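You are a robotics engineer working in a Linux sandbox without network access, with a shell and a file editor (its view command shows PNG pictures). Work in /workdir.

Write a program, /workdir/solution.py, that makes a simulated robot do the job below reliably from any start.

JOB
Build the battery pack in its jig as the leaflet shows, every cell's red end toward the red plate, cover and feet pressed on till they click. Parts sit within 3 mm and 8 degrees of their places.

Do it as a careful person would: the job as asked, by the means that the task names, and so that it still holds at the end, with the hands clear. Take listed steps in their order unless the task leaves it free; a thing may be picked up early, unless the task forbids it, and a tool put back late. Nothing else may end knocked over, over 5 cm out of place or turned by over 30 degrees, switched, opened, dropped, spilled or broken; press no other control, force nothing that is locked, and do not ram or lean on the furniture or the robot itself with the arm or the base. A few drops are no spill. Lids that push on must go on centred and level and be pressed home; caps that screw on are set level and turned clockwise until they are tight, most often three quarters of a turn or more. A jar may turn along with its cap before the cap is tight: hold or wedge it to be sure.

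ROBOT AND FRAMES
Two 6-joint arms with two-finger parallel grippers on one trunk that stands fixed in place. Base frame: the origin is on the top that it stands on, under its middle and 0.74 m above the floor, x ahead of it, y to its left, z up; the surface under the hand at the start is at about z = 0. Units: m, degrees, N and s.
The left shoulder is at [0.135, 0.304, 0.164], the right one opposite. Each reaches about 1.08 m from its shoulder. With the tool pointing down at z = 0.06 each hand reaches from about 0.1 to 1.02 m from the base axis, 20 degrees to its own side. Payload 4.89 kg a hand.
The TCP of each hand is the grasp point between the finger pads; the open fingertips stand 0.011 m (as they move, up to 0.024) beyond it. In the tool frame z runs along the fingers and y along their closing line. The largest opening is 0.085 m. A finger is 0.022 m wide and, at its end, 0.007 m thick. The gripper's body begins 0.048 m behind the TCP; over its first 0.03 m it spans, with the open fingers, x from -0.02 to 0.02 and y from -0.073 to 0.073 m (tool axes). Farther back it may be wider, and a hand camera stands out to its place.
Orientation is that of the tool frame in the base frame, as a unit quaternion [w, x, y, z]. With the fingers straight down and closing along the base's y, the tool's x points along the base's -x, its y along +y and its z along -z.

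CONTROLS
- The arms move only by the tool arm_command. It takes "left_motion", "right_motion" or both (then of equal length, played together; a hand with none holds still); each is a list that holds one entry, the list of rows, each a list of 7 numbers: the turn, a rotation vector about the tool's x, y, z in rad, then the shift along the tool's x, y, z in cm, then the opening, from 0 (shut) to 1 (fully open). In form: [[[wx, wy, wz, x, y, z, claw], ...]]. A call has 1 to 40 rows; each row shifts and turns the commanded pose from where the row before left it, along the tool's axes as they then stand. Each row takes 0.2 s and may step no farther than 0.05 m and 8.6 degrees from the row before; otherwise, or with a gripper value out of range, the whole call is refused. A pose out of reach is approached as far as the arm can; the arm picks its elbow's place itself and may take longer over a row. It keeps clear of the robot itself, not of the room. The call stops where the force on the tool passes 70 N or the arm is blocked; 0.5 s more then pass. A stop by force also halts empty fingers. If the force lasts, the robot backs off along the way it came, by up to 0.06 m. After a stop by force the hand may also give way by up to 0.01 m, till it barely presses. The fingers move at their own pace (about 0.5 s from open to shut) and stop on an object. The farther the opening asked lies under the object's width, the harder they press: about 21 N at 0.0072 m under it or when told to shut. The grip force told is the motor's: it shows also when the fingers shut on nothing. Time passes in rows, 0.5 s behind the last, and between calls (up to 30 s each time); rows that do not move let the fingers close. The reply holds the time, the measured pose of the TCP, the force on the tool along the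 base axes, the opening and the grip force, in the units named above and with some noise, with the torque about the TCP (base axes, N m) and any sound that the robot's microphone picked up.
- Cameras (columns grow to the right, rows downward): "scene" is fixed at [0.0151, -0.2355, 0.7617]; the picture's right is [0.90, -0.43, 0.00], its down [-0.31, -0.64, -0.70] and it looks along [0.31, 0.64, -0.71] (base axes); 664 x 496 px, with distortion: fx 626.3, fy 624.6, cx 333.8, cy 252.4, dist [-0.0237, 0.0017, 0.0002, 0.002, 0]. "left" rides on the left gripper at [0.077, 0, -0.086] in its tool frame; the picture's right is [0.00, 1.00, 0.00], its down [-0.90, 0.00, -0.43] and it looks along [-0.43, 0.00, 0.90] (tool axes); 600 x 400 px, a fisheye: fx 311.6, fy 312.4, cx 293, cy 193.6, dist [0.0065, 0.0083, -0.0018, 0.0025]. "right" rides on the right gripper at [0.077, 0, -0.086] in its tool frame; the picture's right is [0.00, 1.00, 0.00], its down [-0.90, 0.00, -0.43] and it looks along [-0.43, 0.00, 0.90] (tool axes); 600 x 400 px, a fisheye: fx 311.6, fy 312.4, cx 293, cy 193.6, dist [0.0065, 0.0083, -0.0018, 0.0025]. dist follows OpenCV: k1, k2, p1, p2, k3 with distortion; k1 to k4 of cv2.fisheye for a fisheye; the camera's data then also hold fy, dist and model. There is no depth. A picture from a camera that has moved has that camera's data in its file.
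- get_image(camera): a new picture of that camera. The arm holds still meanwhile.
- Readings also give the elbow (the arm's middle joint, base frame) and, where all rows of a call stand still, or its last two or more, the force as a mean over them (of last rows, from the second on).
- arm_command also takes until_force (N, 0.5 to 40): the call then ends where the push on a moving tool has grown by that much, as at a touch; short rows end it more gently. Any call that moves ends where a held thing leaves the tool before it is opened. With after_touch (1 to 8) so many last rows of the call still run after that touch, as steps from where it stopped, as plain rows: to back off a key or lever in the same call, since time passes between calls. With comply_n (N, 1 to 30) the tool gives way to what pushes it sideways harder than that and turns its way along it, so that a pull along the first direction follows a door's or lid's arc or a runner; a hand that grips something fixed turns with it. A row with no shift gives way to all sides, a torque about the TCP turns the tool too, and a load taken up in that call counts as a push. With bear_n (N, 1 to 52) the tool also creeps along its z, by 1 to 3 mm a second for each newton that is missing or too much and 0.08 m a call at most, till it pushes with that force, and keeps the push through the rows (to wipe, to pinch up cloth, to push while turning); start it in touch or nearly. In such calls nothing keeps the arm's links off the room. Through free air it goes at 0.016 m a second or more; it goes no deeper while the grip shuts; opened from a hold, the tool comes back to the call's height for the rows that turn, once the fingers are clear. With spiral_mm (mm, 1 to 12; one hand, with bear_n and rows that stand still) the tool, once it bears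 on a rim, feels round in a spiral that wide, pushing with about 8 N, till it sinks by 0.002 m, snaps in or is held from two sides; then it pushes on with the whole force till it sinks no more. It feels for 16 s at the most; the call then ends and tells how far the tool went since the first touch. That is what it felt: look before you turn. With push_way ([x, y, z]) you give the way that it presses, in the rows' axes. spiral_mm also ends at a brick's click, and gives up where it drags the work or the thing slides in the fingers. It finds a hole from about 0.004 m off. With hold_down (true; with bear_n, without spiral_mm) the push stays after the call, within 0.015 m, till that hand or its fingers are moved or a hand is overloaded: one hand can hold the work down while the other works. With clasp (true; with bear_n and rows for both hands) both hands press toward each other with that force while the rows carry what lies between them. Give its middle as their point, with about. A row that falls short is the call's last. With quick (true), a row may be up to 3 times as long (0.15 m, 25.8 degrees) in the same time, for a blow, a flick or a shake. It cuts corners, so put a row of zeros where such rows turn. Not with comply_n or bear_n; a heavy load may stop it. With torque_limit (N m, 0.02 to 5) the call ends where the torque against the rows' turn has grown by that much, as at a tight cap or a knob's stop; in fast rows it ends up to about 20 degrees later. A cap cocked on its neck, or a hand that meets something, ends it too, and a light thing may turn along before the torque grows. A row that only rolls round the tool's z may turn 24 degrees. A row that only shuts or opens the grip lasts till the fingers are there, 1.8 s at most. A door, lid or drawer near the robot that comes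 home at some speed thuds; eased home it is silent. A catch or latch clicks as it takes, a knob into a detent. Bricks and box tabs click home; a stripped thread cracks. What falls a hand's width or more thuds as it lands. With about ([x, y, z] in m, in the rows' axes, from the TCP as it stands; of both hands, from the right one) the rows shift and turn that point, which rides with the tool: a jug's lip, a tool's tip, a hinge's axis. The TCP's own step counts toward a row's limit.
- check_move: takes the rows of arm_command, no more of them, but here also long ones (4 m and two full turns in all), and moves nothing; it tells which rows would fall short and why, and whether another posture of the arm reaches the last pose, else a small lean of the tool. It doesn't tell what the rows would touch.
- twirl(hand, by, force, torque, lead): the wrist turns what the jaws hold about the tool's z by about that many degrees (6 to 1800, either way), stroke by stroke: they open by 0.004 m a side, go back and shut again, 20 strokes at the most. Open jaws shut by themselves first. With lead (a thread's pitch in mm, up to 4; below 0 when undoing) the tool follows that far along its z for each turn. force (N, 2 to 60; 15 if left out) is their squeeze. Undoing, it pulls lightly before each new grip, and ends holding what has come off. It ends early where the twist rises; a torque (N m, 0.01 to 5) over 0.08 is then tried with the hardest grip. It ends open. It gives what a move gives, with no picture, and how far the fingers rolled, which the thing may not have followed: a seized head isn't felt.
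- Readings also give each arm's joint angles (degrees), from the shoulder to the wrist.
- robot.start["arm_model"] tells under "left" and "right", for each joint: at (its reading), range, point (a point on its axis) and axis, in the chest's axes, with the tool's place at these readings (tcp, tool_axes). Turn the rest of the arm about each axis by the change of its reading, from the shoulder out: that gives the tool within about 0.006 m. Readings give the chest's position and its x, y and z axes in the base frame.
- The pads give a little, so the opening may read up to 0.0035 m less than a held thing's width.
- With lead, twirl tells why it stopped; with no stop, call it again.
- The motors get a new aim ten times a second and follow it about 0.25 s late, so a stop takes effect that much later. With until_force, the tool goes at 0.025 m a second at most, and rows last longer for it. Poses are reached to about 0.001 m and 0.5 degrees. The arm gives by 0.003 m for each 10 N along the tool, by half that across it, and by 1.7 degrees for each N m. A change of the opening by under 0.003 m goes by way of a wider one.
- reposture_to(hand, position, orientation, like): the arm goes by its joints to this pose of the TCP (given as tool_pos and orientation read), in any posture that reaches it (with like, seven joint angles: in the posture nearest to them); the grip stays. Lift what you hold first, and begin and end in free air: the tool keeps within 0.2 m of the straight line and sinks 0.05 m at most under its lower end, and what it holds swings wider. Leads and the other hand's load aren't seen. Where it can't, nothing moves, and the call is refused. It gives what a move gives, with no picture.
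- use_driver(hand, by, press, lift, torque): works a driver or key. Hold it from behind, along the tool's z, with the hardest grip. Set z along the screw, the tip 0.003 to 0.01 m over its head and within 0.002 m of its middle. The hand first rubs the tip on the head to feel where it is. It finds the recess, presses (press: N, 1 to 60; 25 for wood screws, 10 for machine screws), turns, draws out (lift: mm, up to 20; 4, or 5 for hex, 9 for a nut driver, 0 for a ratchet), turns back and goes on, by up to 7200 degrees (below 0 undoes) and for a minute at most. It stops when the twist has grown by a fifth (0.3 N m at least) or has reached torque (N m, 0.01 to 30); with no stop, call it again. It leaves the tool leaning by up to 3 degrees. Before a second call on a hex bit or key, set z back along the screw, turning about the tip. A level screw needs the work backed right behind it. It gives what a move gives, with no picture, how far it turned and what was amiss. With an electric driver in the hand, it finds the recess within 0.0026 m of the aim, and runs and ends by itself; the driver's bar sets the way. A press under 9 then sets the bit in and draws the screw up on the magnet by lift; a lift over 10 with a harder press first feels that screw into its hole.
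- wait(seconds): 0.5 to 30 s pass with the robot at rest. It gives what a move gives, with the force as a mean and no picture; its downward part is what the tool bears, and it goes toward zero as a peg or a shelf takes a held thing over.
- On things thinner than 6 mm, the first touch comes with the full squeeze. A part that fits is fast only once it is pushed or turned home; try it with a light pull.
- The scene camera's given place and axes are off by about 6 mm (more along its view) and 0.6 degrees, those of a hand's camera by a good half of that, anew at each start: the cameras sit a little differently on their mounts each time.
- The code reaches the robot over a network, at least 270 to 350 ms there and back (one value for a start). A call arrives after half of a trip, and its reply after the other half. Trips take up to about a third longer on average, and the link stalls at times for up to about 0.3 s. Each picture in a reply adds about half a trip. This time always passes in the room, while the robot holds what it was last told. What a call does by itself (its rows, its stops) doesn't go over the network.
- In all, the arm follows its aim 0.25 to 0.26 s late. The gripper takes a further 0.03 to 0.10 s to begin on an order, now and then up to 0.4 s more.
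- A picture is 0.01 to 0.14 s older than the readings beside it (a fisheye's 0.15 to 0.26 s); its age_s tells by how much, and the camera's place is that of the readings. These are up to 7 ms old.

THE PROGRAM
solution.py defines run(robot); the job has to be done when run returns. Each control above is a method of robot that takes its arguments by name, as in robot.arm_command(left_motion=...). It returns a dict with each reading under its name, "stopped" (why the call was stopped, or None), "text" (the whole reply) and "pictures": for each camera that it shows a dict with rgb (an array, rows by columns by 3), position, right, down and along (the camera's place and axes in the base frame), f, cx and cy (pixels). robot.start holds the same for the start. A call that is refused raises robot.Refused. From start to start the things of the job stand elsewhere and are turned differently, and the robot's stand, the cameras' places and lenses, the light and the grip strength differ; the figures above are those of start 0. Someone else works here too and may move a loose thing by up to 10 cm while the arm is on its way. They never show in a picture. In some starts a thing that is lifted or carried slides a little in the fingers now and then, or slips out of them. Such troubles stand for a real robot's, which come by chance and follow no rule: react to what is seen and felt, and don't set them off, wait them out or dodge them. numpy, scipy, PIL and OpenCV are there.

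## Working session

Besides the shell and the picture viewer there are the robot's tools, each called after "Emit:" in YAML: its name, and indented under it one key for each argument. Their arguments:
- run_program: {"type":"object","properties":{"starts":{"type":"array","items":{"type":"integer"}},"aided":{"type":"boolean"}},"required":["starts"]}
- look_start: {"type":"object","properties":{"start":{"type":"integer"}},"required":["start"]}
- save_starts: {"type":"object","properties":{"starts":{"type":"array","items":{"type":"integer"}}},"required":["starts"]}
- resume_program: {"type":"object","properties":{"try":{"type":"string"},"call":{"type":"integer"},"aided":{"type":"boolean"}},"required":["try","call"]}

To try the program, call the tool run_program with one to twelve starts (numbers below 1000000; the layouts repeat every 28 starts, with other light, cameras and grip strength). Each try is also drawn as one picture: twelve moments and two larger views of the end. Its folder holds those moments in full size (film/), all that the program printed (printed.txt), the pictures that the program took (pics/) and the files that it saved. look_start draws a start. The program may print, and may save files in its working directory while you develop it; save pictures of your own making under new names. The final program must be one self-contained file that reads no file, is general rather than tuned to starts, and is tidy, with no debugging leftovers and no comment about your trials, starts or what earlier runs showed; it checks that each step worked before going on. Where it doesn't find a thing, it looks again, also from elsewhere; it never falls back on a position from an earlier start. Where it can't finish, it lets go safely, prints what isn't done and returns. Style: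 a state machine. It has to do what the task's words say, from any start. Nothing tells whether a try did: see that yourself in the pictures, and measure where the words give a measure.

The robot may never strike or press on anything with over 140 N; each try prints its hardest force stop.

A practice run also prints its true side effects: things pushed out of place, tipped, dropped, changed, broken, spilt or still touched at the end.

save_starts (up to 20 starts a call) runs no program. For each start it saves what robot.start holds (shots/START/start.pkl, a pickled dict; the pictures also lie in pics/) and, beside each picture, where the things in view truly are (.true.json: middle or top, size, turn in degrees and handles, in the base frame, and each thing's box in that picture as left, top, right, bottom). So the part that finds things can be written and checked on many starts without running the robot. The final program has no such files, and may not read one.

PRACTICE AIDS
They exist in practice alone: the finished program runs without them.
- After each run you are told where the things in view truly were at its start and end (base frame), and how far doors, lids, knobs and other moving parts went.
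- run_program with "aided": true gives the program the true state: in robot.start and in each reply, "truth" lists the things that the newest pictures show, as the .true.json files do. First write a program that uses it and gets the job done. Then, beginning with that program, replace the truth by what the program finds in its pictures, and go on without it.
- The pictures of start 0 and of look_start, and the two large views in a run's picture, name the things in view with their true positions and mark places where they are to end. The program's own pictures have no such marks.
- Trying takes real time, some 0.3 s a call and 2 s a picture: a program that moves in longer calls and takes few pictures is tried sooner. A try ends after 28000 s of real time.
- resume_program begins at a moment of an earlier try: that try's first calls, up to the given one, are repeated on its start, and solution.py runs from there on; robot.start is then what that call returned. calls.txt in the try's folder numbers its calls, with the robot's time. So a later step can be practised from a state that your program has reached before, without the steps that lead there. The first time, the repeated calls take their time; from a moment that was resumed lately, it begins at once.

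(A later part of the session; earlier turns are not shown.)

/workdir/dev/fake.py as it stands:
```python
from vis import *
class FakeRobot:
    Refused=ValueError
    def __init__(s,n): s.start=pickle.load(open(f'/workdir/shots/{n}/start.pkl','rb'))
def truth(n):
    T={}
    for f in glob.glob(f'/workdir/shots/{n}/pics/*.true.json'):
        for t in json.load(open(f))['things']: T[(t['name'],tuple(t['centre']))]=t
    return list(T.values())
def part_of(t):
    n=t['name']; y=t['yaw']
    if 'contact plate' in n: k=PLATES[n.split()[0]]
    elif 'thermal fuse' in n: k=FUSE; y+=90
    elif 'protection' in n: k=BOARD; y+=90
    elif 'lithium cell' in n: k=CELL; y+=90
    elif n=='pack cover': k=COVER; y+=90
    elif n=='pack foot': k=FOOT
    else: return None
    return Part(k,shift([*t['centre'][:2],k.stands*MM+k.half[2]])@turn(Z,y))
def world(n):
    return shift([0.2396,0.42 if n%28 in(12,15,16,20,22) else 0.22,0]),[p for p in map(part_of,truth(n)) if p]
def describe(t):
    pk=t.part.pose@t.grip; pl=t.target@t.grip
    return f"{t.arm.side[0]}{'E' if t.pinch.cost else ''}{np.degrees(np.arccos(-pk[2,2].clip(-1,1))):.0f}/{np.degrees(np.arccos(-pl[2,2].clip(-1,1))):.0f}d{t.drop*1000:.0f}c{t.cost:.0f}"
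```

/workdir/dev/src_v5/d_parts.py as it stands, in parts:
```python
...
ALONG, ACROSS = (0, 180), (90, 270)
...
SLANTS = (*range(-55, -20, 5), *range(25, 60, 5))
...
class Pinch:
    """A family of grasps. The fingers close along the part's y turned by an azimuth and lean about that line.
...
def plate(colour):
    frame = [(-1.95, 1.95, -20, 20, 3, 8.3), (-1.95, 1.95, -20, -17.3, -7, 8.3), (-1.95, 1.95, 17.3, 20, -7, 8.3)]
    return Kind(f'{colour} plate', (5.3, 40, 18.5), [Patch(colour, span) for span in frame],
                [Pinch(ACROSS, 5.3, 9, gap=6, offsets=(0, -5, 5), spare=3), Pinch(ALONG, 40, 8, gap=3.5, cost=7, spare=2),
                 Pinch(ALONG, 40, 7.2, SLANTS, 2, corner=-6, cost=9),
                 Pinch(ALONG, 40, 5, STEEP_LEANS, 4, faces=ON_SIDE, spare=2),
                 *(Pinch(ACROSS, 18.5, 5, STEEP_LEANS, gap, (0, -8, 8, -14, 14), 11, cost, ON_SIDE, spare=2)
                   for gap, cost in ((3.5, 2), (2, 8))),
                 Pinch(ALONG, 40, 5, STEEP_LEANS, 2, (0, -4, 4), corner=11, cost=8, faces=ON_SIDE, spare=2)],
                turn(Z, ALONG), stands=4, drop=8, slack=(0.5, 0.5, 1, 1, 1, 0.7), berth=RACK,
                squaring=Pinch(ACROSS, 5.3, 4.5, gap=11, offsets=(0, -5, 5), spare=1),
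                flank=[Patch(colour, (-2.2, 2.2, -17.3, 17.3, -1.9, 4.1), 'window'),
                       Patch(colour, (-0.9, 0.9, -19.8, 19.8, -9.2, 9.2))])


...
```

```bash
cd /workdir; cat src/e_planner.py
```

```text
# ---------------------------------------------------------------- planning

HOVER = 0.04
LONGEST_DROP = 8
FINGER_ROOM = 0.7 * MM
# Where the arms must not go: too far back, too far to the right, and into the robot's pedestal and mast.
BOUNDS = Boxes.spanning((-900, -450, -1500, 1500, -100, 1500), (-900, 1500, -1500, -750, -100, 1500),
                        (-150, 65, -60, 60, -100, 130), (-150, 25, -25, 25, 0, 900))


def crowding(room):
    """The cost of having little room left."""
    return np.where(room > -0.003, (np.clip(0.025 - room, 0, None) / 0.01) ** 2, np.inf)


def cheapest(costs, most):
    """The indices of so many of the lowest finite costs."""
    order = np.argsort(costs, None)[:most]
    return zip(*np.unravel_index(order[np.isfinite(costs.ravel()[order])], costs.shape))


@dataclass
class Hold:
    """How an arm holds a part: grip is the tool's pose in the part's frame. It is let go by drop over target."""
    arm: Arm
    pinch: Pinch
    grip: np.ndarray
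    cost: float
    target: np.ndarray = None
    drop: float = 0

    def hand(self):
        """The room that the hand takes, in the part's frame, as it comes, shuts, opens and goes."""
        opened = hand_boxes(self.pinch.opening)
        return (opened + opened.at(shift(-0.015 * Z)) + hand_boxes(self.pinch.width * MM)).at(self.grip)


class Planner:
    """Keeps the arms clear of each other, of themselves, of the wall and of the leaflet, and shuns poses that failed."""

    def __init__(self, arms):
        self.arms, self.clear_height = arms, 0.045
        self.mishaps = {arm: [] for arm in arms}
        leftmost = max(np.max(arm.linkage.links(arm.joints, WIDEST), (0, 1))[1] for arm in arms)
        self.room = BOUNDS + Boxes.spanning((-900, 900, leftmost / MM + 80, 1500, -100, 1500),
                                            (520, 900, -900, 900, -100, 270))

    def furnish(self, jig):
        self.room = BOUNDS + ROOM.at(jig)

    def forget_mishaps(self):
        for poses in self.mishaps.values():
            poses.clear()

    def other(self, arm):
        return self.arms[1 - self.arms.index(arm)]

    def margin(self, arm, joints, opening, their_joints=None, hands_meet=False):
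        """The least room left anywhere, in metres. The other arm is parked unless its joints are given."""
        linkage, guards, other = arm.linkage, Linkage.GUARDS, self.other(arm)
        spare = linkage.travel_left(joints)
        valid = spare > -0.02
        a, b = linkage.links(joints[valid], opening)
        i, j = Linkage.OWN_PAIRS
        own = capsule_gaps((a[:, i], b[:, i], guards[i]), (a[:, j], b[:, j], guards[j])).min(-1)
        theirs = np.broadcast_to(PARKED[other.side] if their_joints is None else their_joints, joints.shape)
        between = capsule_gaps((a[:, :, None], b[:, :, None], guards[:, None]),
                               (*other.linkage.links(theirs[valid][:, None], other.opening), guards))
        between[:, Linkage.HAND:, Linkage.HAND:] += hands_meet
        points = a[:, :, None] + (b - a)[:, :, None] * np.linspace(0, 1, 4)[:, None]
        room = (self.room.distance(points).min(-1) - Linkage.RADII).min(-1) - 0.004
        heights = points[..., 2].min(-1) - Linkage.RADII
        bench = np.minimum(heights[:, Linkage.SHOULDER:Linkage.HAND].min(-1) - 0.03,
                           heights[:, Linkage.HAND:Linkage.FINGERS].min(-1) - 0.012)
        spare[valid] = np.min([spare[valid], own, between.min((-1, -2)), room, bench], 0)
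        return np.nan_to_num(spare, nan=-1)

    def awkwardness(self, arm, stages, opening, steepest=56):
        """The cost of each tool pose of stages[0], which is reached by way of the other stages."""
        tools = stages[0]
        slant = np.degrees(np.arccos(np.clip(-tools[..., 2, 2], -1, 1)))
        costs, fine = np.full(slant.shape, np.inf), slant < steepest
        room = self.margin(arm, arm.linkage.joints(np.stack(stages)[:, fine]), opening).min(0)
        costs[fine] = (slant[fine] / 30) ** 2 + crowding(room)
        for mishap in self.mishaps[arm]:
            apart = np.hypot(norm((tools - mishap)[..., :3, 3]) / 0.015, norm(norm((tools - mishap)[..., :3, :3])) / 0.6)
            costs += np.where(apart < 0.15, np.inf, 6 * np.exp(-apart ** 2))
        return costs

    def lifted(self, arm, tools, height, opening):
        """The tools so much higher: straight up or, where that is cramped, back along the fingers."""
        up = raised(tools, height)
        back = tools @ shift(height / np.minimum(tools[..., 2, 2:3], -0.5) * Z)
        rooms = [self.margin(arm, arm.linkage.joints(poses), opening) for poses in (up, back)]
        return np.where((rooms[0] < np.minimum(rooms[1] - MM, 12 * MM))[:, None, None], back, up)

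    # -- ways through the air

    def routes(self, arm, goal):
        """Free ways to the goal joints, the shortest first, each as tool poses a row apart."""
        start, other = arm.linkage.joints(arm.aim), self.other(arm)
        start = arm.joints if np.isnan(start).any() else start
        opening = max(arm.opening, arm.width)
        body = hand_boxes(opening)
        corners = (body if arm.load is None else body + arm.load).corners()
        solid = self.room if other.load is None else self.room + other.load.at(other.pose)

        def rooms(joints):
            tools = arm.linkage.tool(joints)
            points = corners @ np.swapaxes(tools[:, :3, :3], 1, 2) + tools[:, None, :3, 3]
            return np.stack([self.margin(arm, joints, opening, other.joints),
                             points[..., 2].min(-1) - self.clear_height + 0.014, solid.distance(points).min(-1)], -1)

        ends = np.array([start, goal])
        allowed = rooms(ends) - 0.003

        def free(a, b):
            joints = np.linspace(a, b, int(abs(b - a).max() / 3) + 3)
            away = abs(joints[:, None] - ends).max(-1)[..., None] * 0.0003
            return (rooms(joints) >= np.minimum((allowed + away).min(1), 0.012)).all()

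        for stops in self.detours(arm, start, goal):
            stops = [start, *stops, goal]
            if all(free(a, b) for a, b in zip(stops, stops[1:])):
                yield [pose for a, b in zip(stops, stops[1:]) for pose in self.steps(arm, a, b)]

    def detours(self, arm, start, goal):
        """Lists of joint poses to pass on the way, the shortest first."""
        yield []
        linkage, random = arm.linkage, np.random.default_rng(0)
        ends = linkage.tool(np.array([start, goal]))
        for height in (0.03, 0.08, 0.15):
            above = linkage.joints(raised(ends, height))
            if not np.isnan(above).any():
                yield list(above)
        blend = random.uniform(0, 1, (600, 2, 6))
        stops = start + (goal - start) * np.sort(blend, 1)
        stops += random.normal(size=blend.shape) * (12, 12, 18, 15, 12, 10) * random.uniform(0.2, 2, (600, 1, 1))
        stops[::2, 1] = stops[::2, 0]
        stops = stops[(self.margin(arm, stops, WIDEST, self.other(arm).joints) > 0.012).all(-1)]
        length = norm(stops[:, 0] - start) + norm(stops[:, 1] - stops[:, 0]) + norm(goal - stops[:, 1])
        yield from stops[np.argsort(length)[:120]]

    @staticmethod
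    def steps(arm, start, goal):
        for rows in count(1):
            poses = arm.linkage.tool(np.linspace(start, goal, rows + 1))
            moves = untwist(inverse(poses[:-1]) @ poses[1:])
            if norm(moves[:, :3]).max() < 0.04 and norm(moves[:, 3:]).max() < np.radians(7.5):
                return list(poses[1:])

    # -- poses to look and to press from

    def viewpoints(self, arm, target, distance, unlike):
        """Tool poses that put the target before the camera, from other sides than the pictures in unlike."""
        yaw, pitch, roll = np.array(list(product(range(0, 360, 15), (-25, -12, 0, 12, 25), (-25, -12, 0, 12, 25)))).T
        poses = shift(target) @ turn(Z, yaw) @ turn(Y, -pitch) @ turn(X, roll) @ DOWN
        sight = np.array([-np.sin(0.3), 0, np.cos(0.3)])
        poses = poses @ shift(-sight * distance - CAMERA)
        joints, sights = arm.linkage.joints(poses), poses[:, :3, :3] @ sight
        fine = self.margin(arm, joints, WIDEST) > 0.015
        fine &= hand_boxes(WIDEST).at(poses).corners()[..., 2].min(-1) > self.clear_height
        costs = np.degrees(np.arccos(-sights[:, 2])) / 10 + abs(joints - arm.joints).max(-1) / 60
        for picture in unlike:
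            costs += 4 * (poses[:, :3, 1] @ picture.pose[:3, 0] > 0.4)
            costs += 3 * np.exp(-(norm(sights - unit(target - picture.eye)) / 0.3) ** 2)
        return [poses[index] for index in cheapest(np.where(fine, costs, np.inf), 4)]

    def touches(self, arm, point, things):
        """Tool poses that rest the shut fingertips on the point, the handiest first."""
        yaw, lean = np.array(list(product(range(0, 360, 15), range(-40, 41, 10)))).T
        poses = shift(point) @ turn(Z, yaw) @ turn(Y, lean) @ shift(-0.011 * np.sign(lean)[:, None] * X)
        poses = poses @ DOWN @ shift(-fingertip(0) * Z)
        costs = self.awkwardness(arm, [poses, raised(poses, 0.025)], 0) + (lean / 17) ** 2
        costs += abs(arm.linkage.joints(poses) - arm.joints).max(-1) / 60
        fine = hand_boxes(0).at(poses).gap(things) > FINGER_ROOM
        return [poses[index] for index in cheapest(np.where(fine, costs, np.inf), 4)]

    # -- ways to hold a part

    def picks(self, arm, pinch, part, things):
        """The pinch's grips, and what it costs to take the part up with each."""
        grips, costs = pinch.grips(part.kind.half)
        if pinch.faces is not None and (part.pose @ pinch.faces)[:, 2, 2].max() < 0.7:
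            return grips[:0], costs[:0]
        tools = part.pose @ grips
        lifted = self.lifted(arm, tools, max(self.clear_height - part.kind.underside(part.pose), 0.02), pinch.opening)
        costs = costs + self.awkwardness(arm, [tools, tools @ shift(-HOVER * Z), lifted], pinch.opening)
        grips, costs = grips[np.isfinite(costs)], costs[np.isfinite(costs)]
        hand = hand_boxes(pinch.opening) + hand_boxes(pinch.width * MM)
        gaps = hand.at(part.pose @ grips).gap(things)
        for _ in range(pinch.spare):
            tight = gaps < MM
            grips[tight], costs[tight] = grips[tight] @ shift(-MM * Z), costs[tight] + 1.5
            gaps[tight] = hand.at(part.pose @ grips[tight]).gap(things)
        return grips[gaps > FINGER_ROOM], costs[gaps > FINGER_ROOM]

    def placings(self, arm, pinch, grips, costs, part, targets, things, most_drop):
        """Holds, with these grips, that put the part on one of the targets and touch no things."""
        tools = targets[:, None] @ grips
        lifted = raised(tools, self.clear_height - part.kind.underside(targets)[:, None])
        costs = costs + self.awkwardness(arm, [tools, lifted], pinch.opening)
        costs += np.nan_to_num(abs(arm.linkage.joints(tools) - arm.linkage.joints(part.pose @ grips)).max(-1)) / 300
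        hand = hand_boxes((pinch.width + 4) * MM) + hand_boxes(pinch.width * MM)
        drops = np.arange(0, most_drop + 0.1, 0.5) * MM
        for t, g in cheapest(costs, 40):
            fits = hand.at(raised(tools[t, g], drops)).gap(things) > FINGER_ROOM
            if fits.any():
                drop = drops[fits.argmax()]
                yield Hold(arm, pinch, grips[g], costs[t, g] + drop / (4 * MM), targets[t], drop)

    def carries(self, part, targets, things, most_drop):
        """The holds with which one arm takes the part to one of the targets, best first."""
        holds = []
        for pinch, arm in product(part.kind.pinches, self.arms):
            if all(hold.cost > pinch.cost for hold in holds):
                holds += self.placings(arm, pinch, *self.picks(arm, pinch, part, things), part, targets, things, most_drop)
        return sorted(holds, key=lambda hold: hold.cost)

    def handy(self, kind, places):
        """Those of the places in which the part stands upright, or lies so that an arm could stand it up."""
        fine = places[:, 2, 2] > 0.5
        for pinch, arm in product([pinch for pinch in kind.pinches if pinch.faces is ON_SIDE], self.arms):
            grips = pinch.grips(kind.half)[0]
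            tools = places[~fine, None] @ grips[grips[:, 2, 2] < -0.6]
            fine[~fine] = np.isfinite(self.awkwardness(arm, [tools, tools @ shift(-HOVER * Z)], pinch.opening)).any(-1)
        return places[fine]

    def relay(self, part, targets, things):
        """Two holds, if there are any: one takes the part up and hands it to the other, which puts it on a target."""
        kind, pairs = part.kind, []
        for giver, taker in (self.arms, self.arms[::-1]):
            gives = [Hold(giver, pinch, grip, cost) for pinch in kind.pinches
                     for grip, cost in zip(*self.picks(giver, pinch, part, things))]
            takes = [hold for pinch in kind.pinches if pinch.faces is None for hold in
                     self.placings(taker, pinch, *pinch.grips(kind.half), part, targets, things, kind.drop)]
            pairs += product(*(sorted(holds, key=lambda hold: hold.cost)[:30] for holds in (gives, takes)))
        pairs.sort(key=lambda pair: pair[0].cost + pair[1].cost)
        for give, take in islice((pair for pair in pairs if pair[0].hand().gap(pair[1].hand()) > 1.5 * MM), 8):
            give.target = self.meeting(part, give, take)
            if give.target is not None:
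                return [give, take]
        return []

    def meeting(self, part, give, take):
        """A pose of the part, low over the bench, at which both arms can hold it."""
        middle = Rotation.align_vectors(Z[None], -(give.grip + take.grip)[None, :3, 2])[0].as_rotvec()
        draws = np.random.default_rng(0).uniform((0.25, 0, 0.06, 0, -12, -12), (0.45, 0.35, 0.1, 360, 12, 12), (1000, 6))
        poses = shift(draws[:, :3]) @ turn(Z, draws[:, 3]) @ turn(X, draws[:, 4]) @ turn(Y, draws[:, 5])
        poses = poses @ twist(np.r_[0, 0, 0, middle])
        giving, taking, coming = (hold.arm.linkage.joints(poses @ hold.grip @ shift(-back * Z))
                                  for hold, back in ((give, 0), (take, 0), (take, 1.5 * HOVER)))
        room = np.min([self.margin(give.arm, giving, give.pinch.opening, taking, hands_meet=True),
                       self.margin(take.arm, taking, take.pinch.opening, giving, hands_meet=True),
                       self.margin(take.arm, coming, take.pinch.opening, giving)], 0)
        costs = crowding(room - 0.01) + norm(draws[:, :3] - part.pose[:3, 3]) / 0.1 + draws[:, 2] / 0.03
        costs += self.awkwardness(give.arm, [poses @ give.grip], give.pinch.opening, 65)
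        costs += self.awkwardness(take.arm, [poses @ take.grip], take.pinch.opening, 65)
        costs[part.kind.underside(poses) < self.clear_height] = np.inf
        return next((poses[index] for index in cheapest(costs, 1)), None)
```

```bash
cd /workdir; cat dev/r8.py; echo ------; cat dev/u4.py; echo -----; head -40 dev/u4_post.txt; echo; cat dev/r6.py; ls runs | tail -15
```

```text
from vis import *
import os
s=sys.argv[1]; run=sys.argv[2]
fs=sorted([f for f in glob.glob(f'/workdir/runs/{run}_start{s}/pics/*.png') if 'scene' not in f],key=lambda f:int(os.path.basename(f).split('_')[0]))
def data(f):
    d=json.load(open(f[:-4]+'.json')); d['rgb']=cv2.imread(f)[...,::-1].copy(); return d
st=pickle.load(open(f'/workdir/shots/{s}/start.pkl','rb'))
class R: Refused=ValueError; start=st
job=Job(R); queue=[f for f in fs if not os.path.basename(f).startswith('000')]
MOUNT=shift(CAMERA); MOUNT[:3,:3]=np.array([[0,1,0],[-0.9026,0,-0.4305],[-0.4305,0,0.9026]]).T
def picture(f,width=WIDEST):
    arm=job.arms['right' in os.path.basename(f)]; d=data(f); p=Picture(d,arm.camera,None); p.tool=arm.camera.stand@p.given@inverse(MOUNT); p.blind=hand_boxes(width).at(p.tool); return p
job.look=lambda *a,**k:[picture(queue.pop(0))]
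job.find_jig(); job.calibrate(); job.search()
print([(a.side,(untwist(a.camera.stand)*1000).round(1)) for a in job.arms])
b=job.bench; P=job.planner
for p in b.parts: print(p.kind.name,(p.pose[:3,3]*1000).round(1),round(yaw(p.pose),1))
for seat in b.seats[:3]: b.fill(seat,b.loose(seat.kind)[0])
part=b.loose(PLATES['blue'])[0]; things=b.obstacles(part)
pinch=part.kind.pinches[2]; arm=job.arms[1]
grips,costs=pinch.grips(part.kind.half); tools=part.pose@grips
slant=np.degrees(np.arccos(-tools[:,2,2])); hand=hand_boxes(pinch.opening)+hand_boxes(pinch.width*MM)
gap=hand.at(tools).gap(things); room=P.margin(arm,arm.linkage.joints(tools),pinch.opening)
print([(round(s),round(r*1000),round(float(x)*1000,2),((inverse(arm.camera.stand)@t)[:3,3]*1000).round(1).tolist()) for s,r,x,t in zip(slant,room,gap,tools) if r>0])
g,c=P.picks(arm,pinch,part,things); print(sorted(np.degrees(np.arccos(-(part.pose@g)[:,2,2])).round().astype(int).tolist()))
n=0
while True:
    try: job.plan()
    except Trouble as t: print(t); break
    h=job.hold; pk=job.part.pose@h.grip; n+=1
    print(n,job.part.kind.name,h.arm.side,job.part.kind.pinches.index(h.pinch),round(np.degrees(np.arccos(-pk[2,2]))),(pk[:3,3]*1000).round(1),job.goals[0] is None); P.mishaps[h.arm].append(pk)
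for f in queue:
    p=picture(f)
    if 0.45<p.tool[1,3]<0.47 and p.tool[2,3]<0.06: print(os.path.basename(f),(inverse(job.arms[1].camera.stand)@p.tool@shift(0.04*Z))[:3,2:].T.round(4))
------
from fake import *
for n in map(int,sys.argv[1:]) if sys.argv[1:] else range(28):
    job=Job(FakeRobot(n)); J,parts=world(n); job.planner.furnish(J); b=job.bench; b.jig=J; [b.add(p) for p in parts]; o=[]; t0=time.time()
    b.bare=np.ones(sheet(J,*BENCH,0,b.CELL_SIZE).shape[:2])
    for seat in b.seats:
        try: job.plan()
        except Trouble as t: o.append(seat.name+':NONE'); b.fill(seat,b.loose(seat.kind)[0]); continue
        h=job.hold; pk=job.part.pose@h.grip; pl=h.target@h.grip; job.arm=h.arm
        o.append(f"{h.arm.side[0]}{seat.kind.pinches.index(h.pinch) or ''}:{np.degrees(np.arccos(-pk[2,2].clip(-1,1))):.0f}/{np.degrees(np.arccos(-pl[2,2].clip(-1,1))):.0f}d{h.drop*1000:.0f}c{h.cost:.0f}"+('' if job.goals==[seat] else 'ROUND%d'%len(job.goals)))
        b.fill(seat,job.part)
    print(n,*o,f'{time.time()-t0:.0f}s',flush=True)
-----
0 l:15/15d6c11 l1:15/15d4c11 l:0/0d0c2 l1:25/25d6c15 l:0/0d6c3 l:10/10d6c2 l:10/10d9c3 l:0/0d8c2 l:0/0d8c2 r:0/0d8c3 r:0/0d8c2 r:0/0d8c2 r:5/5d0c5 r:10/10d0c2 r:30/30d0c10 28s
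1 l:10/10d5c3 l:5/5d5c5 l:10/10d0c1 l1:10/10d4c11 l:0/0d6c3 l:10/10d6c2 l:10/10d9c3 l:0/0d8c2 l:0/0d8c2 r:0/0d8c3 r:0/0d8c2 r:0/0d8c2 r:0/0d0c5 r:10/10d0c1 r:20/20d0c2 32s
2 l:10/10d5c6 l:10/10d5c7 l:10/10d0c1 l1:15/15d5c12 l:0/0d6c3 l:10/10d6c2 l:10/10d9c3 l:0/0d8c2 l:0/0d8c2 r:0/0d8c3 r:0/0d8c2 r:0/0d8c2 r:0/0d0c5 r:10/10d0c1 r:0/0d0c0 31s
3 l:20/20d7c4 l:15/15d6c3 r:15/15d1c2 r:20/20d2c7 r:0/0d6c3 r1:20/20d5c6 r:0/0d8c3 r:0/0d8c2 r:0/0d8c2 r:0/0d8c3 r:0/0d8c2 r:0/0d8c2 r:0/0d0c6 r:10/10d0c2 r:30/30d0c5 28s
4 l:10/10d5c3 l:5/5d5c5 l:10/10d0c1 l1:10/10d4c10 l:0/0d6c3 l:10/10d6c2 l:10/10d9c3 l:0/0d8c2 l:0/0d8c2 r:0/0d8c3 r:0/0d8c2 r:0/0d8c2 r:0/0d0c6 r:20/20d0c3 r:20/20d0c4 29s
5 l:15/15d6c4 l:10/10d5c2 r:10/10d0c1 r:20/20d2c5 r:0/0d6c3 r:15/15d6c3 r:0/0d8c3 r:0/0d8c2 r:0/0d8c2 r:0/0d8c3 r:0/0d8c2 r:5/5d8c3 r:0/0d0c4 r:10/10d0c1 r:20/20d0c2 27s
6 r:5/5d5c10 l:5/5d5c10 r:5/5d0c0 l1:10/10d4c16 l:0/0d6c3 r:5/5d5c2 r:0/0d8c3 r:0/0d8c2 r:0/0d8c2 r:0/0d8c3 r:0/0d8c2 r:0/0d8c2 r:0/0d0c5 r:10/10d0c1 r:10/10d0c1 16s
7 l:15/15d6c4 l:0/0d4c6 r:5/5d0c1 r1:10/10d4c12 r:0/0d6c3 r:10/10d6c2 r:0/0d8c3 r:0/0d8c2 r:0/0d8c2 r:0/0d8c3 r:0/0d8c2 r:5/5d8c3 r:0/0d0c0 r:10/10d0c1 r:30/30d0c5 26s
8 l:25/25d6c9 l:35/35d7c11 l:20/20d2c3 r:20/20d2c11 r:0/0d6c3 r:10/10d6c2 r:0/0d8c3 r:0/0d8c2 r:0/0d8c2 r:0/0d8c3 r:0/0d8c2 r:0/0d8c2 r:5/5d0c2 r:10/10d0c1 r:20/20d0c2 30s
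9 l:20/20d7c5 l:20/20d7c6 r:15/15d1c2 r:35/35d2c12 r:0/0d6c3 r:20/20d6c5 r:0/0d8c3 r:0/0d8c2 r:0/0d8c2 r:0/0d8c3 r:0/0d8c2 r:0/0d8c2 r:0/0d0c5 r:10/10d0c1 r:20/20d0c2 28s
10 l:20/20d7c4 l:10/10d5c3 r:15/15d1c2 l:20/20d2c4 l:0/0d6c3 r:25/25d7c6 r:0/0d8c3 r:0/0d8c2 r:0/0d8c2 r:0/0d8c3 r:0/0d8c2 r:0/0d8c2 r:0/0d0c4 r:10/10d0c4 r:40/40d0c14 27s
11 l:15/15d6c3 l:25/25d6c9 l:10/10d0c1 r:20/20d2c9 r:0/0d6c3 r:0/0d5c1 r:0/0d8c3 r:0/0d8c2 r:0/0d8c2 r:0/0d8c3 r:0/0d8c2 r:0/0d8c3 r:0/0d0c3 r:10/10d0c1 r:20/20d0c2 29s
12 l:10/10d5c3 l:5/5d5c7 l:15/15d1c2 l:10/10d0c15 l:15/15d7c12 l:25/25d7c7 l:15/15d9c3 l:15/15d9c4 l:15/15d9c4 l:20/20d9c4 l:20/20d9c5 l:15/15d9c5 r:20/20d0c16 l:10/10d0c1 l:10/10d0c2 16s
13 l:10/10d5c3 l:0/0d4c4 l:15/15d1c2 l:10/10d1c9 l:0/0d6c3 l:15/15d6c3 l:10/10d9c3 l:0/0d8c2 l:0/0d8c2 r:0/0d8c3 r:0/0d8c2 r:0/0d8c2 r:0/0d0c3 r:20/20d0c5 r:30/30d0c5 24s
14 r1:25/25d6c12 r1:30/30d5c14 l:10/10d0c7 l1:40/40d8c21 l:0/0d6c3 l:0/0d5c4 l:10/10d9c3 l:0/0d8c2 l:0/0d8c2 r:0/0d8c3 r:0/0d8c2 r:0/0d8c2 r:0/0d0c3 r:10/10d0c0 r:20/20d0c7 27s
15 l:10/10d5c3 l:5/5d5c7 l:15/15d1c2 l1:40/40d8c24 l:15/15d7c12 l:25/25d7c6 l:15/15d9c4 l:15/15d9c4 l:15/15d9c4 l:20/20d9c4 l:20/20d9c5 l:15/15d9c5 r:20/20d0c13 l:10/10d0c1 l:10/10d0c1 16s
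16 l:10/10d5c4 l:5/5d5c7 l:15/15d1c5 l:10/10d0c12 l:15/15d7c12 l:15/15d6c8 l:15/15d9c3 l:15/15d9c4 l:15/15d9c4 l:20/20d9c4 l:20/20d9c5 l:15/15d9c5 l1:20/27d0c13ROUND2 l:10/10d0c1 l:20/20d0c3 22s
17 l:20/20d7c4 l:10/10d5c3 r:15/15d1c2 l:20/20d2c3 l:0/0d6c3 r1:25/25d5c8 r:0/0d8c3 r:0/0d8c2 r:0/0d8c2 r:0/0d8c3 r:0/0d8c2 r:0/0d8c2 r:0/0d0c5 r:10/10d0c1 r:10/10d0c3 30s
18 r:0/0d4c11 l:5/5d5c10 l:15/15d1c2 l1:15/15d5c14 l:0/0d6c3 l:15/15d6c3 l:10/10d9c3 l:0/0d8c2 l:0/0d8c2 r:0/0d8c3 r:0/0d8c2 r:0/0d8c2 r:0/0d0c5 r:10/10d0c1 r:0/0d0c1 30s
19 r1:20/20d6c11 r1:30/30d5c13 l:10/10d0c6 l1:30/30d7c18 l:0/0d6c3 l:10/10d6c3 l:10/10d9c3 l:0/0d8c2 l:0/0d8c2 r:0/0d8c3 r:0/0d8c2 r:0/0d8c2 r:0/0d0c5 r:30/30d0c4 r:20/20d0c6 26s
20 l:10/10d5c3 l:5/5d5c7 l:15/15d1c2 l1:40/40d8c21 l:15/15d7c12 l:25/25d7c6 l:15/15d9c4 l:15/15d9c4 l:15/15d9c4 l:20/20d9c4 l:20/20d9c5 l:15/15d9c5 r:20/20d0c16 l:10/10d0c1 l:10/10d0c1 15s
21 l:10/10d5c3 l:20/20d7c6 r:10/10d0c1 r:25/25d2c9 r:0/0d6c3 r:15/15d6c3 r:0/0d8c3 r:0/0d8c2 r:0/0d8c2 r:0/0d8c3 r:0/0d8c2 r:0/0d8c2 r:0/0d0c5 r:10/10d0c1 r:20/20d0c2 29s
22 l:15/15d6c3 l:5/5d5c7 l:15/15d1c2 l1:40/40d8c25 l:15/15d7c12 l:25/25d7c6 l:15/15d9c3 l:15/15d9c4 l:15/15d9c4 l:20/20d9c4 l:20/20d9c5 l:15/15d9c5 r:20/20d0c16 l:10/10d0c1 l:20/20d0c5 16s
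23 l:10/10d5c3 l:15/15d6c4 r:5/5d0c1 r:20/20d2c8 r:0/0d6c3 r:10/10d6c2 r:0/0d8c3 r:0/0d8c2 r:0/0d8c2 r:0/0d8c3 r:0/0d8c2 r:0/0d8c2 r:5/5d0c6 r:30/30d0c4 r:20/20d0c7 28s
24 l:35/35d7c11 l1:15/15d4c14 l:20/20d2c3 r:35/35d2c18 r:0/0d6c3 r:10/10d6c2 r:0/0d8c3 r:0/0d8c2 r:0/0d8c2 r:0/0d8c3 r:0/0d8c2 r:0/0d8c2 r:0/0d0c1 r:10/10d0c1 r:10/10d0c1 28s
25 l:10/10d5c5 l:0/0d4c7 r:10/10d0c1 l1:10/10d4c16 l:0/0d6c3 r:10/10d6c2 r:0/0d8c3 r:0/0d8c2 r:0/0d8c2 r:0/0d8c3 r:0/0d8c2 r:0/0d8c2 r:0/0d0c4 r:10/10d0c1 r:30/30d0c8 28s
26 l:10/10d5c4 l:0/0d4c6 l:15/15d1c2 l1:5/5d4c16 l:0/0d6c3 l:15/15d6c3 l:10/10d9c3 l:0/0d8c2 l:0/0d8c2 r:0/0d8c3 r:0/0d8c2 r:0/0d8c2 r:0/0d0c3 r:10/10d0c1 r:10/10d0c3 28s
27 l:20/20d7c5 r1:10/10d4c11 r:5/5d0c1 r1:20/20d6c12 r:0/0d6c3 r:5/5d5c2 r:0/0d8c3 r:0/0d8c2 r:0/0d8c2 r:0/0d8c3 r:0/0d8c2 r:5/5d8c3 r:0/0d0c2 r:10/10d0c1 r:20/20d0c3 23s

from vis import *
import os
def load(f):
    d=json.load(open(f[:-4]+'.json')); d['rgb']=cv2.imread(f)[...,::-1].copy()
    c=Camera(d); c.grey=np.full(3,d['rgb'].mean(),np.float32); return Picture(d,c,Boxes.spanning((0,1,0,1,-900,-800)))
def rect(p,J,z=0.022):
    pts=sheet(J,(-0.04,0.04),(-0.13,0.13),z,0.0004)[::-1,::-1]
    px=p.pixels(pts).astype(np.float32)
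    im=cv2.remap(p.data['rgb'],px,None,cv2.INTER_CUBIC); im[~p.frames(pts)]=0
    return im,likeness(p.colours(pts),'teal')*p.frames(pts),likeness(p.colours(pts),'white')*p.frames(pts)
run=sys.argv[1]; out=[]
for s in sys.argv[2:]:
    J=shift([0.24,0.42 if int(s)%28 in(12,15,16,20,22) else 0.22,0])
    fs=sorted([f for f in glob.glob(f'/workdir/runs/{run}_start{s}/pics/*.png') if 'scene' not in f],key=lambda f:int(os.path.basename(f).split('_')[0]))
    R=[(f,)+rect(load(f),J) for f in fs]
    teal=np.array([r[2].mean() for r in R]); k=int(teal.argmax())
    last=max(i for i in range(len(R)) if teal[i]>0.55*teal.max())
    first=min(i for i in range(8,len(R)) if teal[i]>0.02)
    ims=[]
    for i in (first-2,k if k!=last else last-1,last):
        im=(255*np.clip(R[i][1]/np.percentile(R[i][1],99),0,1)**0.75).astype(np.uint8); cv2.putText(im,f'{s} {os.path.basename(R[i][0])}',(3,14),0,0.5,(255,255,0)); ims.append(im)
    out.append(np.hstack(ims))
save('a',np.vstack(out))
042_start195
043_start14
044_start14
045_start224
045_start230
045_start232
045_start233
045_start236
045_start238
045_start239
045_start240
045_start243
045_start244
045_start246
045_start248
```

```bash
cd /workdir; python3 - <<'E'
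import re
p='src/d_parts.py'; s=open(p).read()
s=s.replace("Pinch(ALONG, 40, 7.2, SLANTS, 2, corner=-6, cost=9),","Pinch(ALONG, 40, 7.2, SLANTS, 2, (0, -1.5, 1.5), corner=-6, cost=9),")
open(p,'w').write(s)
E
head -20 dev/vis.py; head -20 dev/fake.py; cat dev/build.py; nproc; sed -n 1,140p src/g_job.py
```

```text
import sys,pickle,glob,json,time; sys.path.insert(0,'/workdir/dev')
from core import *
import core
exec(open('/workdir/dev/snap.py').read())
core.note=print; core.true_near=lambda *a:''
def save(name, rgb): cv2.imwrite(f'/workdir/view/{name}.png', np.ascontiguousarray(rgb[..., ::-1]))
def show(pic,k=1): return cv2.resize((255*np.clip(pic.rgb/pic.camera.grey*0.55,0,1)**0.75).astype(np.uint8),None,fx=k,fy=k,interpolation=cv2.INTER_CUBIC)
def draw(im,pic,kind,pose,k=1,col=(255,0,255)):
    for p in kind.figure(pose,pic.eye):
        for u in pic.pixels(p.outline(pose,pic.eye)[0]): cv2.circle(im,tuple(np.int32((u+0.5)*k)),1 if k>2 else 0,col,-1)
def crop(pic,kind,poses,size=300,txt=''):
    c=pic.pixels(poses[0][:3,3]); r=max(kind.half.max()*1.25,0.016)/pic.pixel_size(poses[0][:3,3]); k=size/2/r
    M=np.array([[k,0,size/2-k*c[0]],[0,k,size/2-k*c[1]]]); im=cv2.warpAffine(show(pic),M,(size,size),flags=cv2.INTER_CUBIC)
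    for pose,col in zip(poses,[(255,0,255),(0,255,0),(255,255,0)]):
        for p in kind.figure(pose,pic.eye):
            for u in pic.pixels(p.outline(pose,pic.eye)[0]): cv2.circle(im,tuple(np.int32(np.rint(M@[*u,1]))),1,col,-1)
    cv2.putText(im,txt,(2,14),0,0.45,(255,255,0)); return im
def tile(ims,n=6,name='a'):
    ims=list(ims); ims+=[ims[0]*0]*(-len(ims)%n); save(name,np.vstack([np.hstack(ims[i:i+n]) for i in range(0,len(ims),n)]))
def yaw(T): return np.degrees(np.arctan2(T[1,0],T[0,0]))
from vis import *
class FakeRobot:
    Refused=ValueError
    def __init__(s,n): s.start=pickle.load(open(f'/workdir/shots/{n}/start.pkl','rb'))
def truth(n):
    T={}
    for f in glob.glob(f'/workdir/shots/{n}/pics/*.true.json'):
        for t in json.load(open(f))['things']: T[(t['name'],tuple(t['centre']))]=t
    return list(T.values())
def part_of(t):
    n=t['name']; y=t['yaw']
    if 'contact plate' in n: k=PLATES[n.split()[0]]
    elif 'thermal fuse' in n: k=FUSE; y+=90
    elif 'protection' in n: k=BOARD; y+=90
    elif 'lithium cell' in n: k=CELL; y+=90
    elif n=='pack cover': k=COVER; y+=90
    elif n=='pack foot': k=FOOT
    else: return None
    return Part(k,shift([*t['centre'][:2],k.stands*MM+k.half[2]])@turn(Z,y))
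def world(n):
import sys,glob,re
parts=sorted(glob.glob('/workdir/src/[a-z]_*.py'))
src=''.join(open(p).read() for p in parts)
open('/workdir/dev/core.py','w').write(src)
if sys.argv[1:]: out=src+''.join('\n\n'+open('/workdir/dev/'+p.split('/')[-1]).read() for p in sys.argv[1:])
else:
    out=''.join(l for l in src.splitlines(True) if not re.match(r'\s*(if [^:]*: )?note\(',l))
    assert 'note(' not in out and 'true_near' not in out
compile(out,'solution.py','exec')
open('/workdir/solution.py','w').write(out.rstrip()+'\n')
2
# ---------------------------------------------------------------- the job

class State(Enum):
    FIND_JIG = auto()
    CALIBRATE = auto()
    SEARCH = auto()
    PLAN = auto()
    DISLODGE = auto()
    APPROACH = auto()
    GRASP = auto()
    CARRY = auto()
    HAND_OVER = auto()
    SET_DOWN = auto()
    INSERT = auto()
    SQUARE = auto()
    PRESS = auto()
    CHECK = auto()
    RECOVER = auto()
    FINISH = auto()
    DONE = auto()


# Where to try next, in millimetres across and along a part, when it lands on the rim of its seat.
FEELERS = ((0, 0), (0, 0), (0.8, 0), (-0.8, 0), (0, 1), (0, -1), (1.4, 0.8), (-1.4, -0.8), (1.4, -0.8), (-1.4, 0.8))
# The points of the jig, and the distances, from which each camera is calibrated.
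CALIBRATION_VIEWS = ((0, 0.08, 0.18), (0.03, 0, 0.22), (0, -0.08, 0.18), (-0.02, 0.04, 0.17), (0.02, -0.05, 0.2))
MOST_SETBACKS = 20
MOST_LOOKS = 20


class Job:
    """The state machine: each state is a method that returns the next state, or raises Trouble."""

    def __init__(self, robot):
        self.link = Link(robot)
        self.arms = [Arm(self.link, side) for side in ('left', 'right')]
        self.planner, self.bench = Planner(self.arms), Bench()
        self.calibrated = False
        self.pictures = []      # taken since anything on the bench was last moved
        self.lead = None        # where the part that is looked for was last
        self.doubted = None     # the last part that did not look right from the hand over it
        self.part = None
        self.hold = None        # how the part is, or is about to be, held
        self.goals = []         # what the part is being carried to: the next hold, the seat or (None) the bench
        self.setbacks = 0       # since the last part was seated
        self.clicks = 0         # heard until then
        self.fumbles = 0        # failed grasps in a row

    def run(self, state=State.FIND_JIG):
        while state is not State.DONE:
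            state = self.step(state)

    def step(self, state):
        try:
            return getattr(self, state.name.lower())()
        except Exception as trouble:
            print(f'{state.name}: {trouble}')
            note('' if isinstance(trouble, Trouble) else traceback.format_exc())
            self.setbacks += 1
            return (getattr(trouble, 'then', None) or State.RECOVER) if self.setbacks < MOST_SETBACKS else State.FINISH

    @property
    def seat(self):
        return next((seat for seat in self.bench.seats if seat.part is None), None)

    # -- moving and looking

    def route(self, arm, joints, onward=()):
        """A way to the joints through free air, from which the arm could also go on through onward; None if there is none."""
        return next((poses for poses in islice(self.planner.routes(arm, joints), 4) if arm.reaches([*poses, *onward])), None)

    def move(self, arm, joints, onward=()):
        """Takes the arm along such a way. Tells whether it went."""
        poses = self.route(arm, joints, onward)
        if poses:
            arm.follow(poses)
        return bool(poses)

    def park(self, arm):
        if abs(arm.joints - PARKED[arm.side]).max() > 5 and not self.move(arm, np.array(PARKED[arm.side], float)):
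            raise Trouble(f'the {arm.side} arm finds no way aside')

    def travel(self, arm, pose, *onward):
        """Moves the tool to the pose, with the other arm out of the way. What proves out of reach is remembered."""
        if self.planner.other(arm).load is None:
            self.park(self.planner.other(arm))
        self.arm = arm
        went = self.move(arm, arm.linkage.joints(pose), onward)
        if not went:
            self.planner.mishaps[arm].append(onward[0] if onward else pose)
        return went

    def rise(self, arm):
        """Lifts the hand and its load, gently at first, until they are clear of all that is on the bench."""
        opening = max(arm.opening, arm.width)
        hand = hand_boxes(opening)
        height = self.planner.clear_height - (hand if arm.load is None else hand + arm.load).at(arm.aim).corners()[:, 2].min()
        if height > 0:
            way = difference(self.planner.lifted(arm, arm.aim[None], height, opening)[0], arm.aim)[:3]
            heights = np.unique(np.cumsum(np.minimum(np.arange(3, 20), 10) * MM).clip(0, height))
            arm.follow(shift(heights[:, None] / height * way) @ arm.aim, rest=0)

    def look(self, target, distance, arms=None, unlike=()):
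        """A picture of the target, if one can be had."""
        for arm in arms or (self.arm, self.planner.other(self.arm)):
            for pose in self.planner.viewpoints(arm, target, distance, unlike):
                arm.opening = WIDEST
                if self.travel(arm, pose):
                    return [arm.picture()]
        return []

    # -- gripping and pressing

    def holding(self, hold):
        return -3.5 * MM < hold.arm.width - hold.pinch.width * MM < 1.5 * MM

    def confirm(self, hold):
        if not self.holding(hold):
            raise Trouble(f'the {self.part.kind.name} is not between the fingers')

    def delivery(self, hold):
        """The tool's poses over the hold's target and at it."""
        place = hold.target @ hold.grip
        return raised(place, max(self.planner.clear_height - self.part.kind.underside(hold.target), 0)), place

    def take(self, hold, pose):
        """Brings the open fingers round the part at the pose, for a flat one down to what it lies on, and shuts them."""
        arm, tool = hold.arm, pose @ hold.grip
        arm.slide(tool @ shift(-0.015 * Z), step=0.01, rest=1)
        goal = tool
        if arm.feel(tool, 6, 0.005):
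            short = -(inverse(tool) @ arm.pose)[2, 3]
            if short > max(2, hold.pinch.spare + 0.5) * MM:
                self.planner.mishaps[arm].append(tool)
                raise Trouble('the fingers met something')
            goal = tool @ shift(-(short + MM) * Z)
        arm.settle(goal, goal, (1, 0.5, 1, 1, 1, 1))
        if norm(difference(arm.pose, goal)[:3]) > 4 * MM:
            self.planner.mishaps[arm].append(tool)
```

```bash
cd /workdir; grep -v "^$" runs/045_start238/printed.txt | cut -c1-220 | head -70
```

```text
PLAN: no grip takes the blue plate to its seat
DISLODGE: the blue plate cannot be reached with the fingertips
The battery pack is built.
```

```bash
cd /workdir; python3 dev/build.py; diff solution.py dev/final_v5.py; cd dev; (time python3 r8.py 238 045 > r8_new.txt 2>&1) & (time python3 u4.py 14 15 19 20 22 0 > u4_new.txt 2>&1); wait; cut -c1-900 r8_new.txt; cat u4_new.txt; grep -E "^(14|15|19|20|22|0) " u4_post.txt
```

```text
722c722
<                  Pinch(ALONG, 40, 7.2, SLANTS, 2, (0, -1.5, 1.5), corner=-6, cost=9),
---
>                  Pinch(ALONG, 40, 7.2, SLANTS, 2, corner=-6, cost=9),
calibrated left 5 48 0.11 [-2.4  2.   6.1 -3.5  2.7  4.4] [239.6 219.8   0.    0.    0.   -0.2]
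calibrated right 5 41 0.12 [ 4.3  2.   2.7  2.9 -2.4 -8.2] [240.3 219.8   0.    0.    0.   -1. ]
searched 7 []
[('left', array([ 0.3,  0.1,  0. ,  0. ,  0. , -0.4])), ('right', array([-0.3, -0.1,  0. ,  0. ,  0. ,  0.4]))]
cell [334.6 188.8  13.2] -87.7
cell [339.2  71.9  13.2] 92.3
cell [337.4 111.   13.2] -87.7
cell [336.2 149.9  13.2] 92.3
cell [333.1 227.8  13.2] 92.2
cell [331.6 266.6  13.2] 92.2
cover [466.4 207.9   6.8] 3.2
red plate [198.1 463.3  13.2] -22.9
yellow plate [271.9 432.2  13.2] -22.8
blue plate [161.1 478.9  13.2] 157.6
board [394.6 171.6  12.3] 2.0
fuse [309.  417.2  12.8] 157.5
foot [363.  524.3   5.5] 87.8
foot [341.4 319.9   5.5] 87.8
black plate [234.9 447.6  13.2] -22.8
[(45, 4, 2.21, [180.2, 471.2, 29.9]), (45, 4, 3.11, [181.6, 470.6, 29.9]), (45, 4, 1.15, [178.9, 471.8, 29.9]), (40, 9, 2.82, [179.2, 471.6, 31.3]), (40, 11, 3.78, [180.6, 471.1, 31.3]), (40, 8, 1.85, [177.8, 472.2, 31.3]), (35, 7, 3.35, [178.1, 472.1, 32.7]), (35, 8, 4.21, [179.5, 471.5, 32.7]), (35, 5, 2.49, [176.7, 472.7, 32.7]), (35, 7, 3.35, [178.1, 472.1, 32.7]), (35, 8, 4.21, [179.5, 471.5, 32.7]), (35, 5, 2.49, [176.7, 472.7, 32.7]), (40, 9, 2.82, [179.2, 471.6, 31.3]), (40, 11, 3.78, [180.6, 471.1, 31.3]), (40, 8, 1.85, [177.8, 472.2, 31.3]), (45, 10, 2.21, [180.2, 471.2, 29.9]), (45, 11, 3.11, [181.6, 470.6, 29.9]), (45, 9, 1.15, [178.9, 471.8, 29.9]), (50, 10, 1.55, [181.1, 470.8, 28.3]), (50, 11, 2.34, [182.5, 470.3, 28.3]), (50, 9, 0.4, [179.7, 471.4, 28.3]), (55, 10, 0.82, [181.8, 470.5, 26.6]), (55, 12, 1.65, [183.2, 470.0, 26.6]), (55, 9, -0.41, [180.5, 471.1, 26.6])]
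[30, 30, 30, 30, 30, 30, 35, 35, 35, 35, 35, 35, 40, 40, 40, 40, 40, 40, 45, 45, 45, 45, 45, 45, 50, 50, 55, 55]
1 blue plate left 1 35 [173.1 474.   35.3] False
2 blue plate left 1 35 [173.1 474.   35.3] False
3 blue plate right 1 35 [173.1 474.   35.3] False
4 blue plate right 1 35 [173.1 474.   35.3] False
5 blue plate left 1 40 [174.5 473.4  34.4] False
6 blue plate left 1 40 [174.5 473.4  34.4] False
7 blue plate right 1 40 [174.5 473.4  34.4] False
8 blue plate right 1 40 [174.5 473.4  34.4] False
9 blue plate right 2 40 [180.2 471.   31.3] True
10 blue plate right 2 35 [179.  471.5  32.7] True
11 blue plate left 2 35 [179.  471.5  32.7] True
12 blue plate left 2 35 [179.  471.5  32.7] True
13 blue plate right 2 55 [182.8 470.   26.6] True
14 blue plate right 2 40 [180.2 471.   31.3] True
15 blue plate left 2 40 [180.2 471.   31.3] True
16 blue plate right 2 35 [179.  471.5  32.7] True
17 blue plate left 2 35 [176.2 472.7  32.7] True
18 blue plate right 2 30 [177.7 472.   33.9] True
19 blue plate left 2 55 [182.8 470.   26.6] True
20 blue plate right 2 30 [177.7 472.   33.9] True
21 blue plate left 2 40 [180.2 471.   31.3] True
22 blue plate left 2 35 [176.2 472.7  32.7] True
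23 blue plate right 2 50 [182.1 470.3  28.3] True
24 blue plate right 2 35 [176.2 472.7  32.7] True
25 blue plate left 2 50 [182.1 470.3  28.3] True
26 blue plate left 2 40 [177.4 472.2  31.3] True
27 blue plate right 2 30 [175.  473.2  33.9] True
28 blue plate right 2 30 [175.  473.2  33.9] True
29 blue plate right 2 45 [181.2 470.6  29.9] True
30 blue plate left 2 40 [177.4 472.2  31.3] True
31 blue plate left 2 45 [181.2 470.6  29.9] True
32 blue plate right 2 45 [181.2 470.6  29.9] True
33 blue plate left 2 45 [181.2 470.6  29.9] True
34 blue plate right 2 35 [176.2 472.7  32.7] True
35 blue plate right 2 40 [177.4 472.2  31.3] True
36 blue plate left 2 45 [178.4 471.8  29.9] True
37 blue plate right 2 45 [178.4 471.8  29.9] True
38 blue plate left 2 45 [178.4 471.8  29.9] True
39 blue plate right 2 45 [178.4 471.8  29.9] True
40 blue plate right 2 40 [177.4 472.2  31.3] True
no grip takes the blue plate to its seat
492_left.png [[-0.7559  0.3137 -0.5747]
 [ 0.1827  0.4687  0.0246]]
14 r1:25/25d6c12 r1:30/30d5c14 l:10/10d0c7 l1:40/40d8c21 l:0/0d6c3 l:0/0d5c4 l:10/10d9c3 l:0/0d8c2 l:0/0d8c2 r:0/0d8c3 r:0/0d8c2 r:0/0d8c2 r:0/0d0c3 r:10/10d0c0 r:20/20d0c7 12s
15 l:10/10d5c3 l:5/5d5c7 l:15/15d1c2 l1:40/40d8c24 l:15/15d7c12 l:25/25d7c6 l:15/15d9c4 l:15/15d9c4 l:15/15d9c4 l:20/20d9c4 l:20/20d9c5 l:15/15d9c5 r:20/20d0c13 l:10/10d0c1 l:10/10d0c1 7s
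19 r1:20/20d6c11 r1:30/30d5c13 l:10/10d0c6 l1:30/30d7c18 l:0/0d6c3 l:10/10d6c3 l:10/10d9c3 l:0/0d8c2 l:0/0d8c2 r:0/0d8c3 r:0/0d8c2 r:0/0d8c2 r:0/0d0c5 r:30/30d0c4 r:20/20d0c6 12s
20 l:10/10d5c3 l:5/5d5c7 l:15/15d1c2 l1:40/40d8c21 l:15/15d7c12 l:25/25d7c6 l:15/15d9c4 l:15/15d9c4 l:15/15d9c4 l:20/20d9c4 l:20/20d9c5 l:15/15d9c5 r:20/20d0c16 l:10/10d0c1 l:10/10d0c1 6s
22 l:15/15d6c3 l:5/5d5c7 l:15/15d1c2 l1:40/40d8c25 l:15/15d7c12 l:25/25d7c6 l:15/15d9c3 l:15/15d9c4 l:15/15d9c4 l:20/20d9c4 l:20/20d9c5 l:15/15d9c5 r:20/20d0c16 l:10/10d0c1 l:20/20d0c5 6s
0 l:15/15d6c11 l1:15/15d4c11 l:0/0d0c2 l1:25/25d6c15 l:0/0d6c3 l:10/10d6c2 l:10/10d9c3 l:0/0d8c2 l:0/0d8c2 r:0/0d8c3 r:0/0d8c2 r:0/0d8c2 r:5/5d0c5 r:10/10d0c2 r:30/30d0c10 11s
0 l:15/15d6c11 l1:15/15d4c11 l:0/0d0c2 l1:25/25d6c15 l:0/0d6c3 l:10/10d6c2 l:10/10d9c3 l:0/0d8c2 l:0/0d8c2 r:0/0d8c3 r:0/0d8c2 r:0/0d8c2 r:5/5d0c5 r:10/10d0c2 r:30/30d0c10 28s
14 r1:25/25d6c12 r1:30/30d5c14 l:10/10d0c7 l1:40/40d8c21 l:0/0d6c3 l:0/0d5c4 l:10/10d9c3 l:0/0d8c2 l:0/0d8c2 r:0/0d8c3 r:0/0d8c2 r:0/0d8c2 r:0/0d0c3 r:10/10d0c0 r:20/20d0c7 27s
15 l:10/10d5c3 l:5/5d5c7 l:15/15d1c2 l1:40/40d8c24 l:15/15d7c12 l:25/25d7c6 l:15/15d9c4 l:15/15d9c4 l:15/15d9c4 l:20/20d9c4 l:20/20d9c5 l:15/15d9c5 r:20/20d0c13 l:10/10d0c1 l:10/10d0c1 16s
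19 r1:20/20d6c11 r1:30/30d5c13 l:10/10d0c6 l1:30/30d7c18 l:0/0d6c3 l:10/10d6c3 l:10/10d9c3 l:0/0d8c2 l:0/0d8c2 r:0/0d8c3 r:0/0d8c2 r:0/0d8c2 r:0/0d0c5 r:30/30d0c4 r:20/20d0c6 26s
20 l:10/10d5c3 l:5/5d5c7 l:15/15d1c2 l1:40/40d8c21 l:15/15d7c12 l:25/25d7c6 l:15/15d9c4 l:15/15d9c4 l:15/15d9c4 l:20/20d9c4 l:20/20d9c5 l:15/15d9c5 r:20/20d0c16 l:10/10d0c1 l:10/10d0c1 15s
22 l:15/15d6c3 l:5/5d5c7 l:15/15d1c2 l1:40/40d8c25 l:15/15d7c12 l:25/25d7c6 l:15/15d9c3 l:15/15d9c4 l:15/15d9c4 l:20/20d9c4 l:20/20d9c5 l:15/15d9c5 r:20/20d0c16 l:10/10d0c1 l:20/20d0c5 16s
real	0m55.373s
user	0m52.903s
sys	0m0.227s

real	2m27.083s
user	2m25.862s
sys	0m2.144s
```

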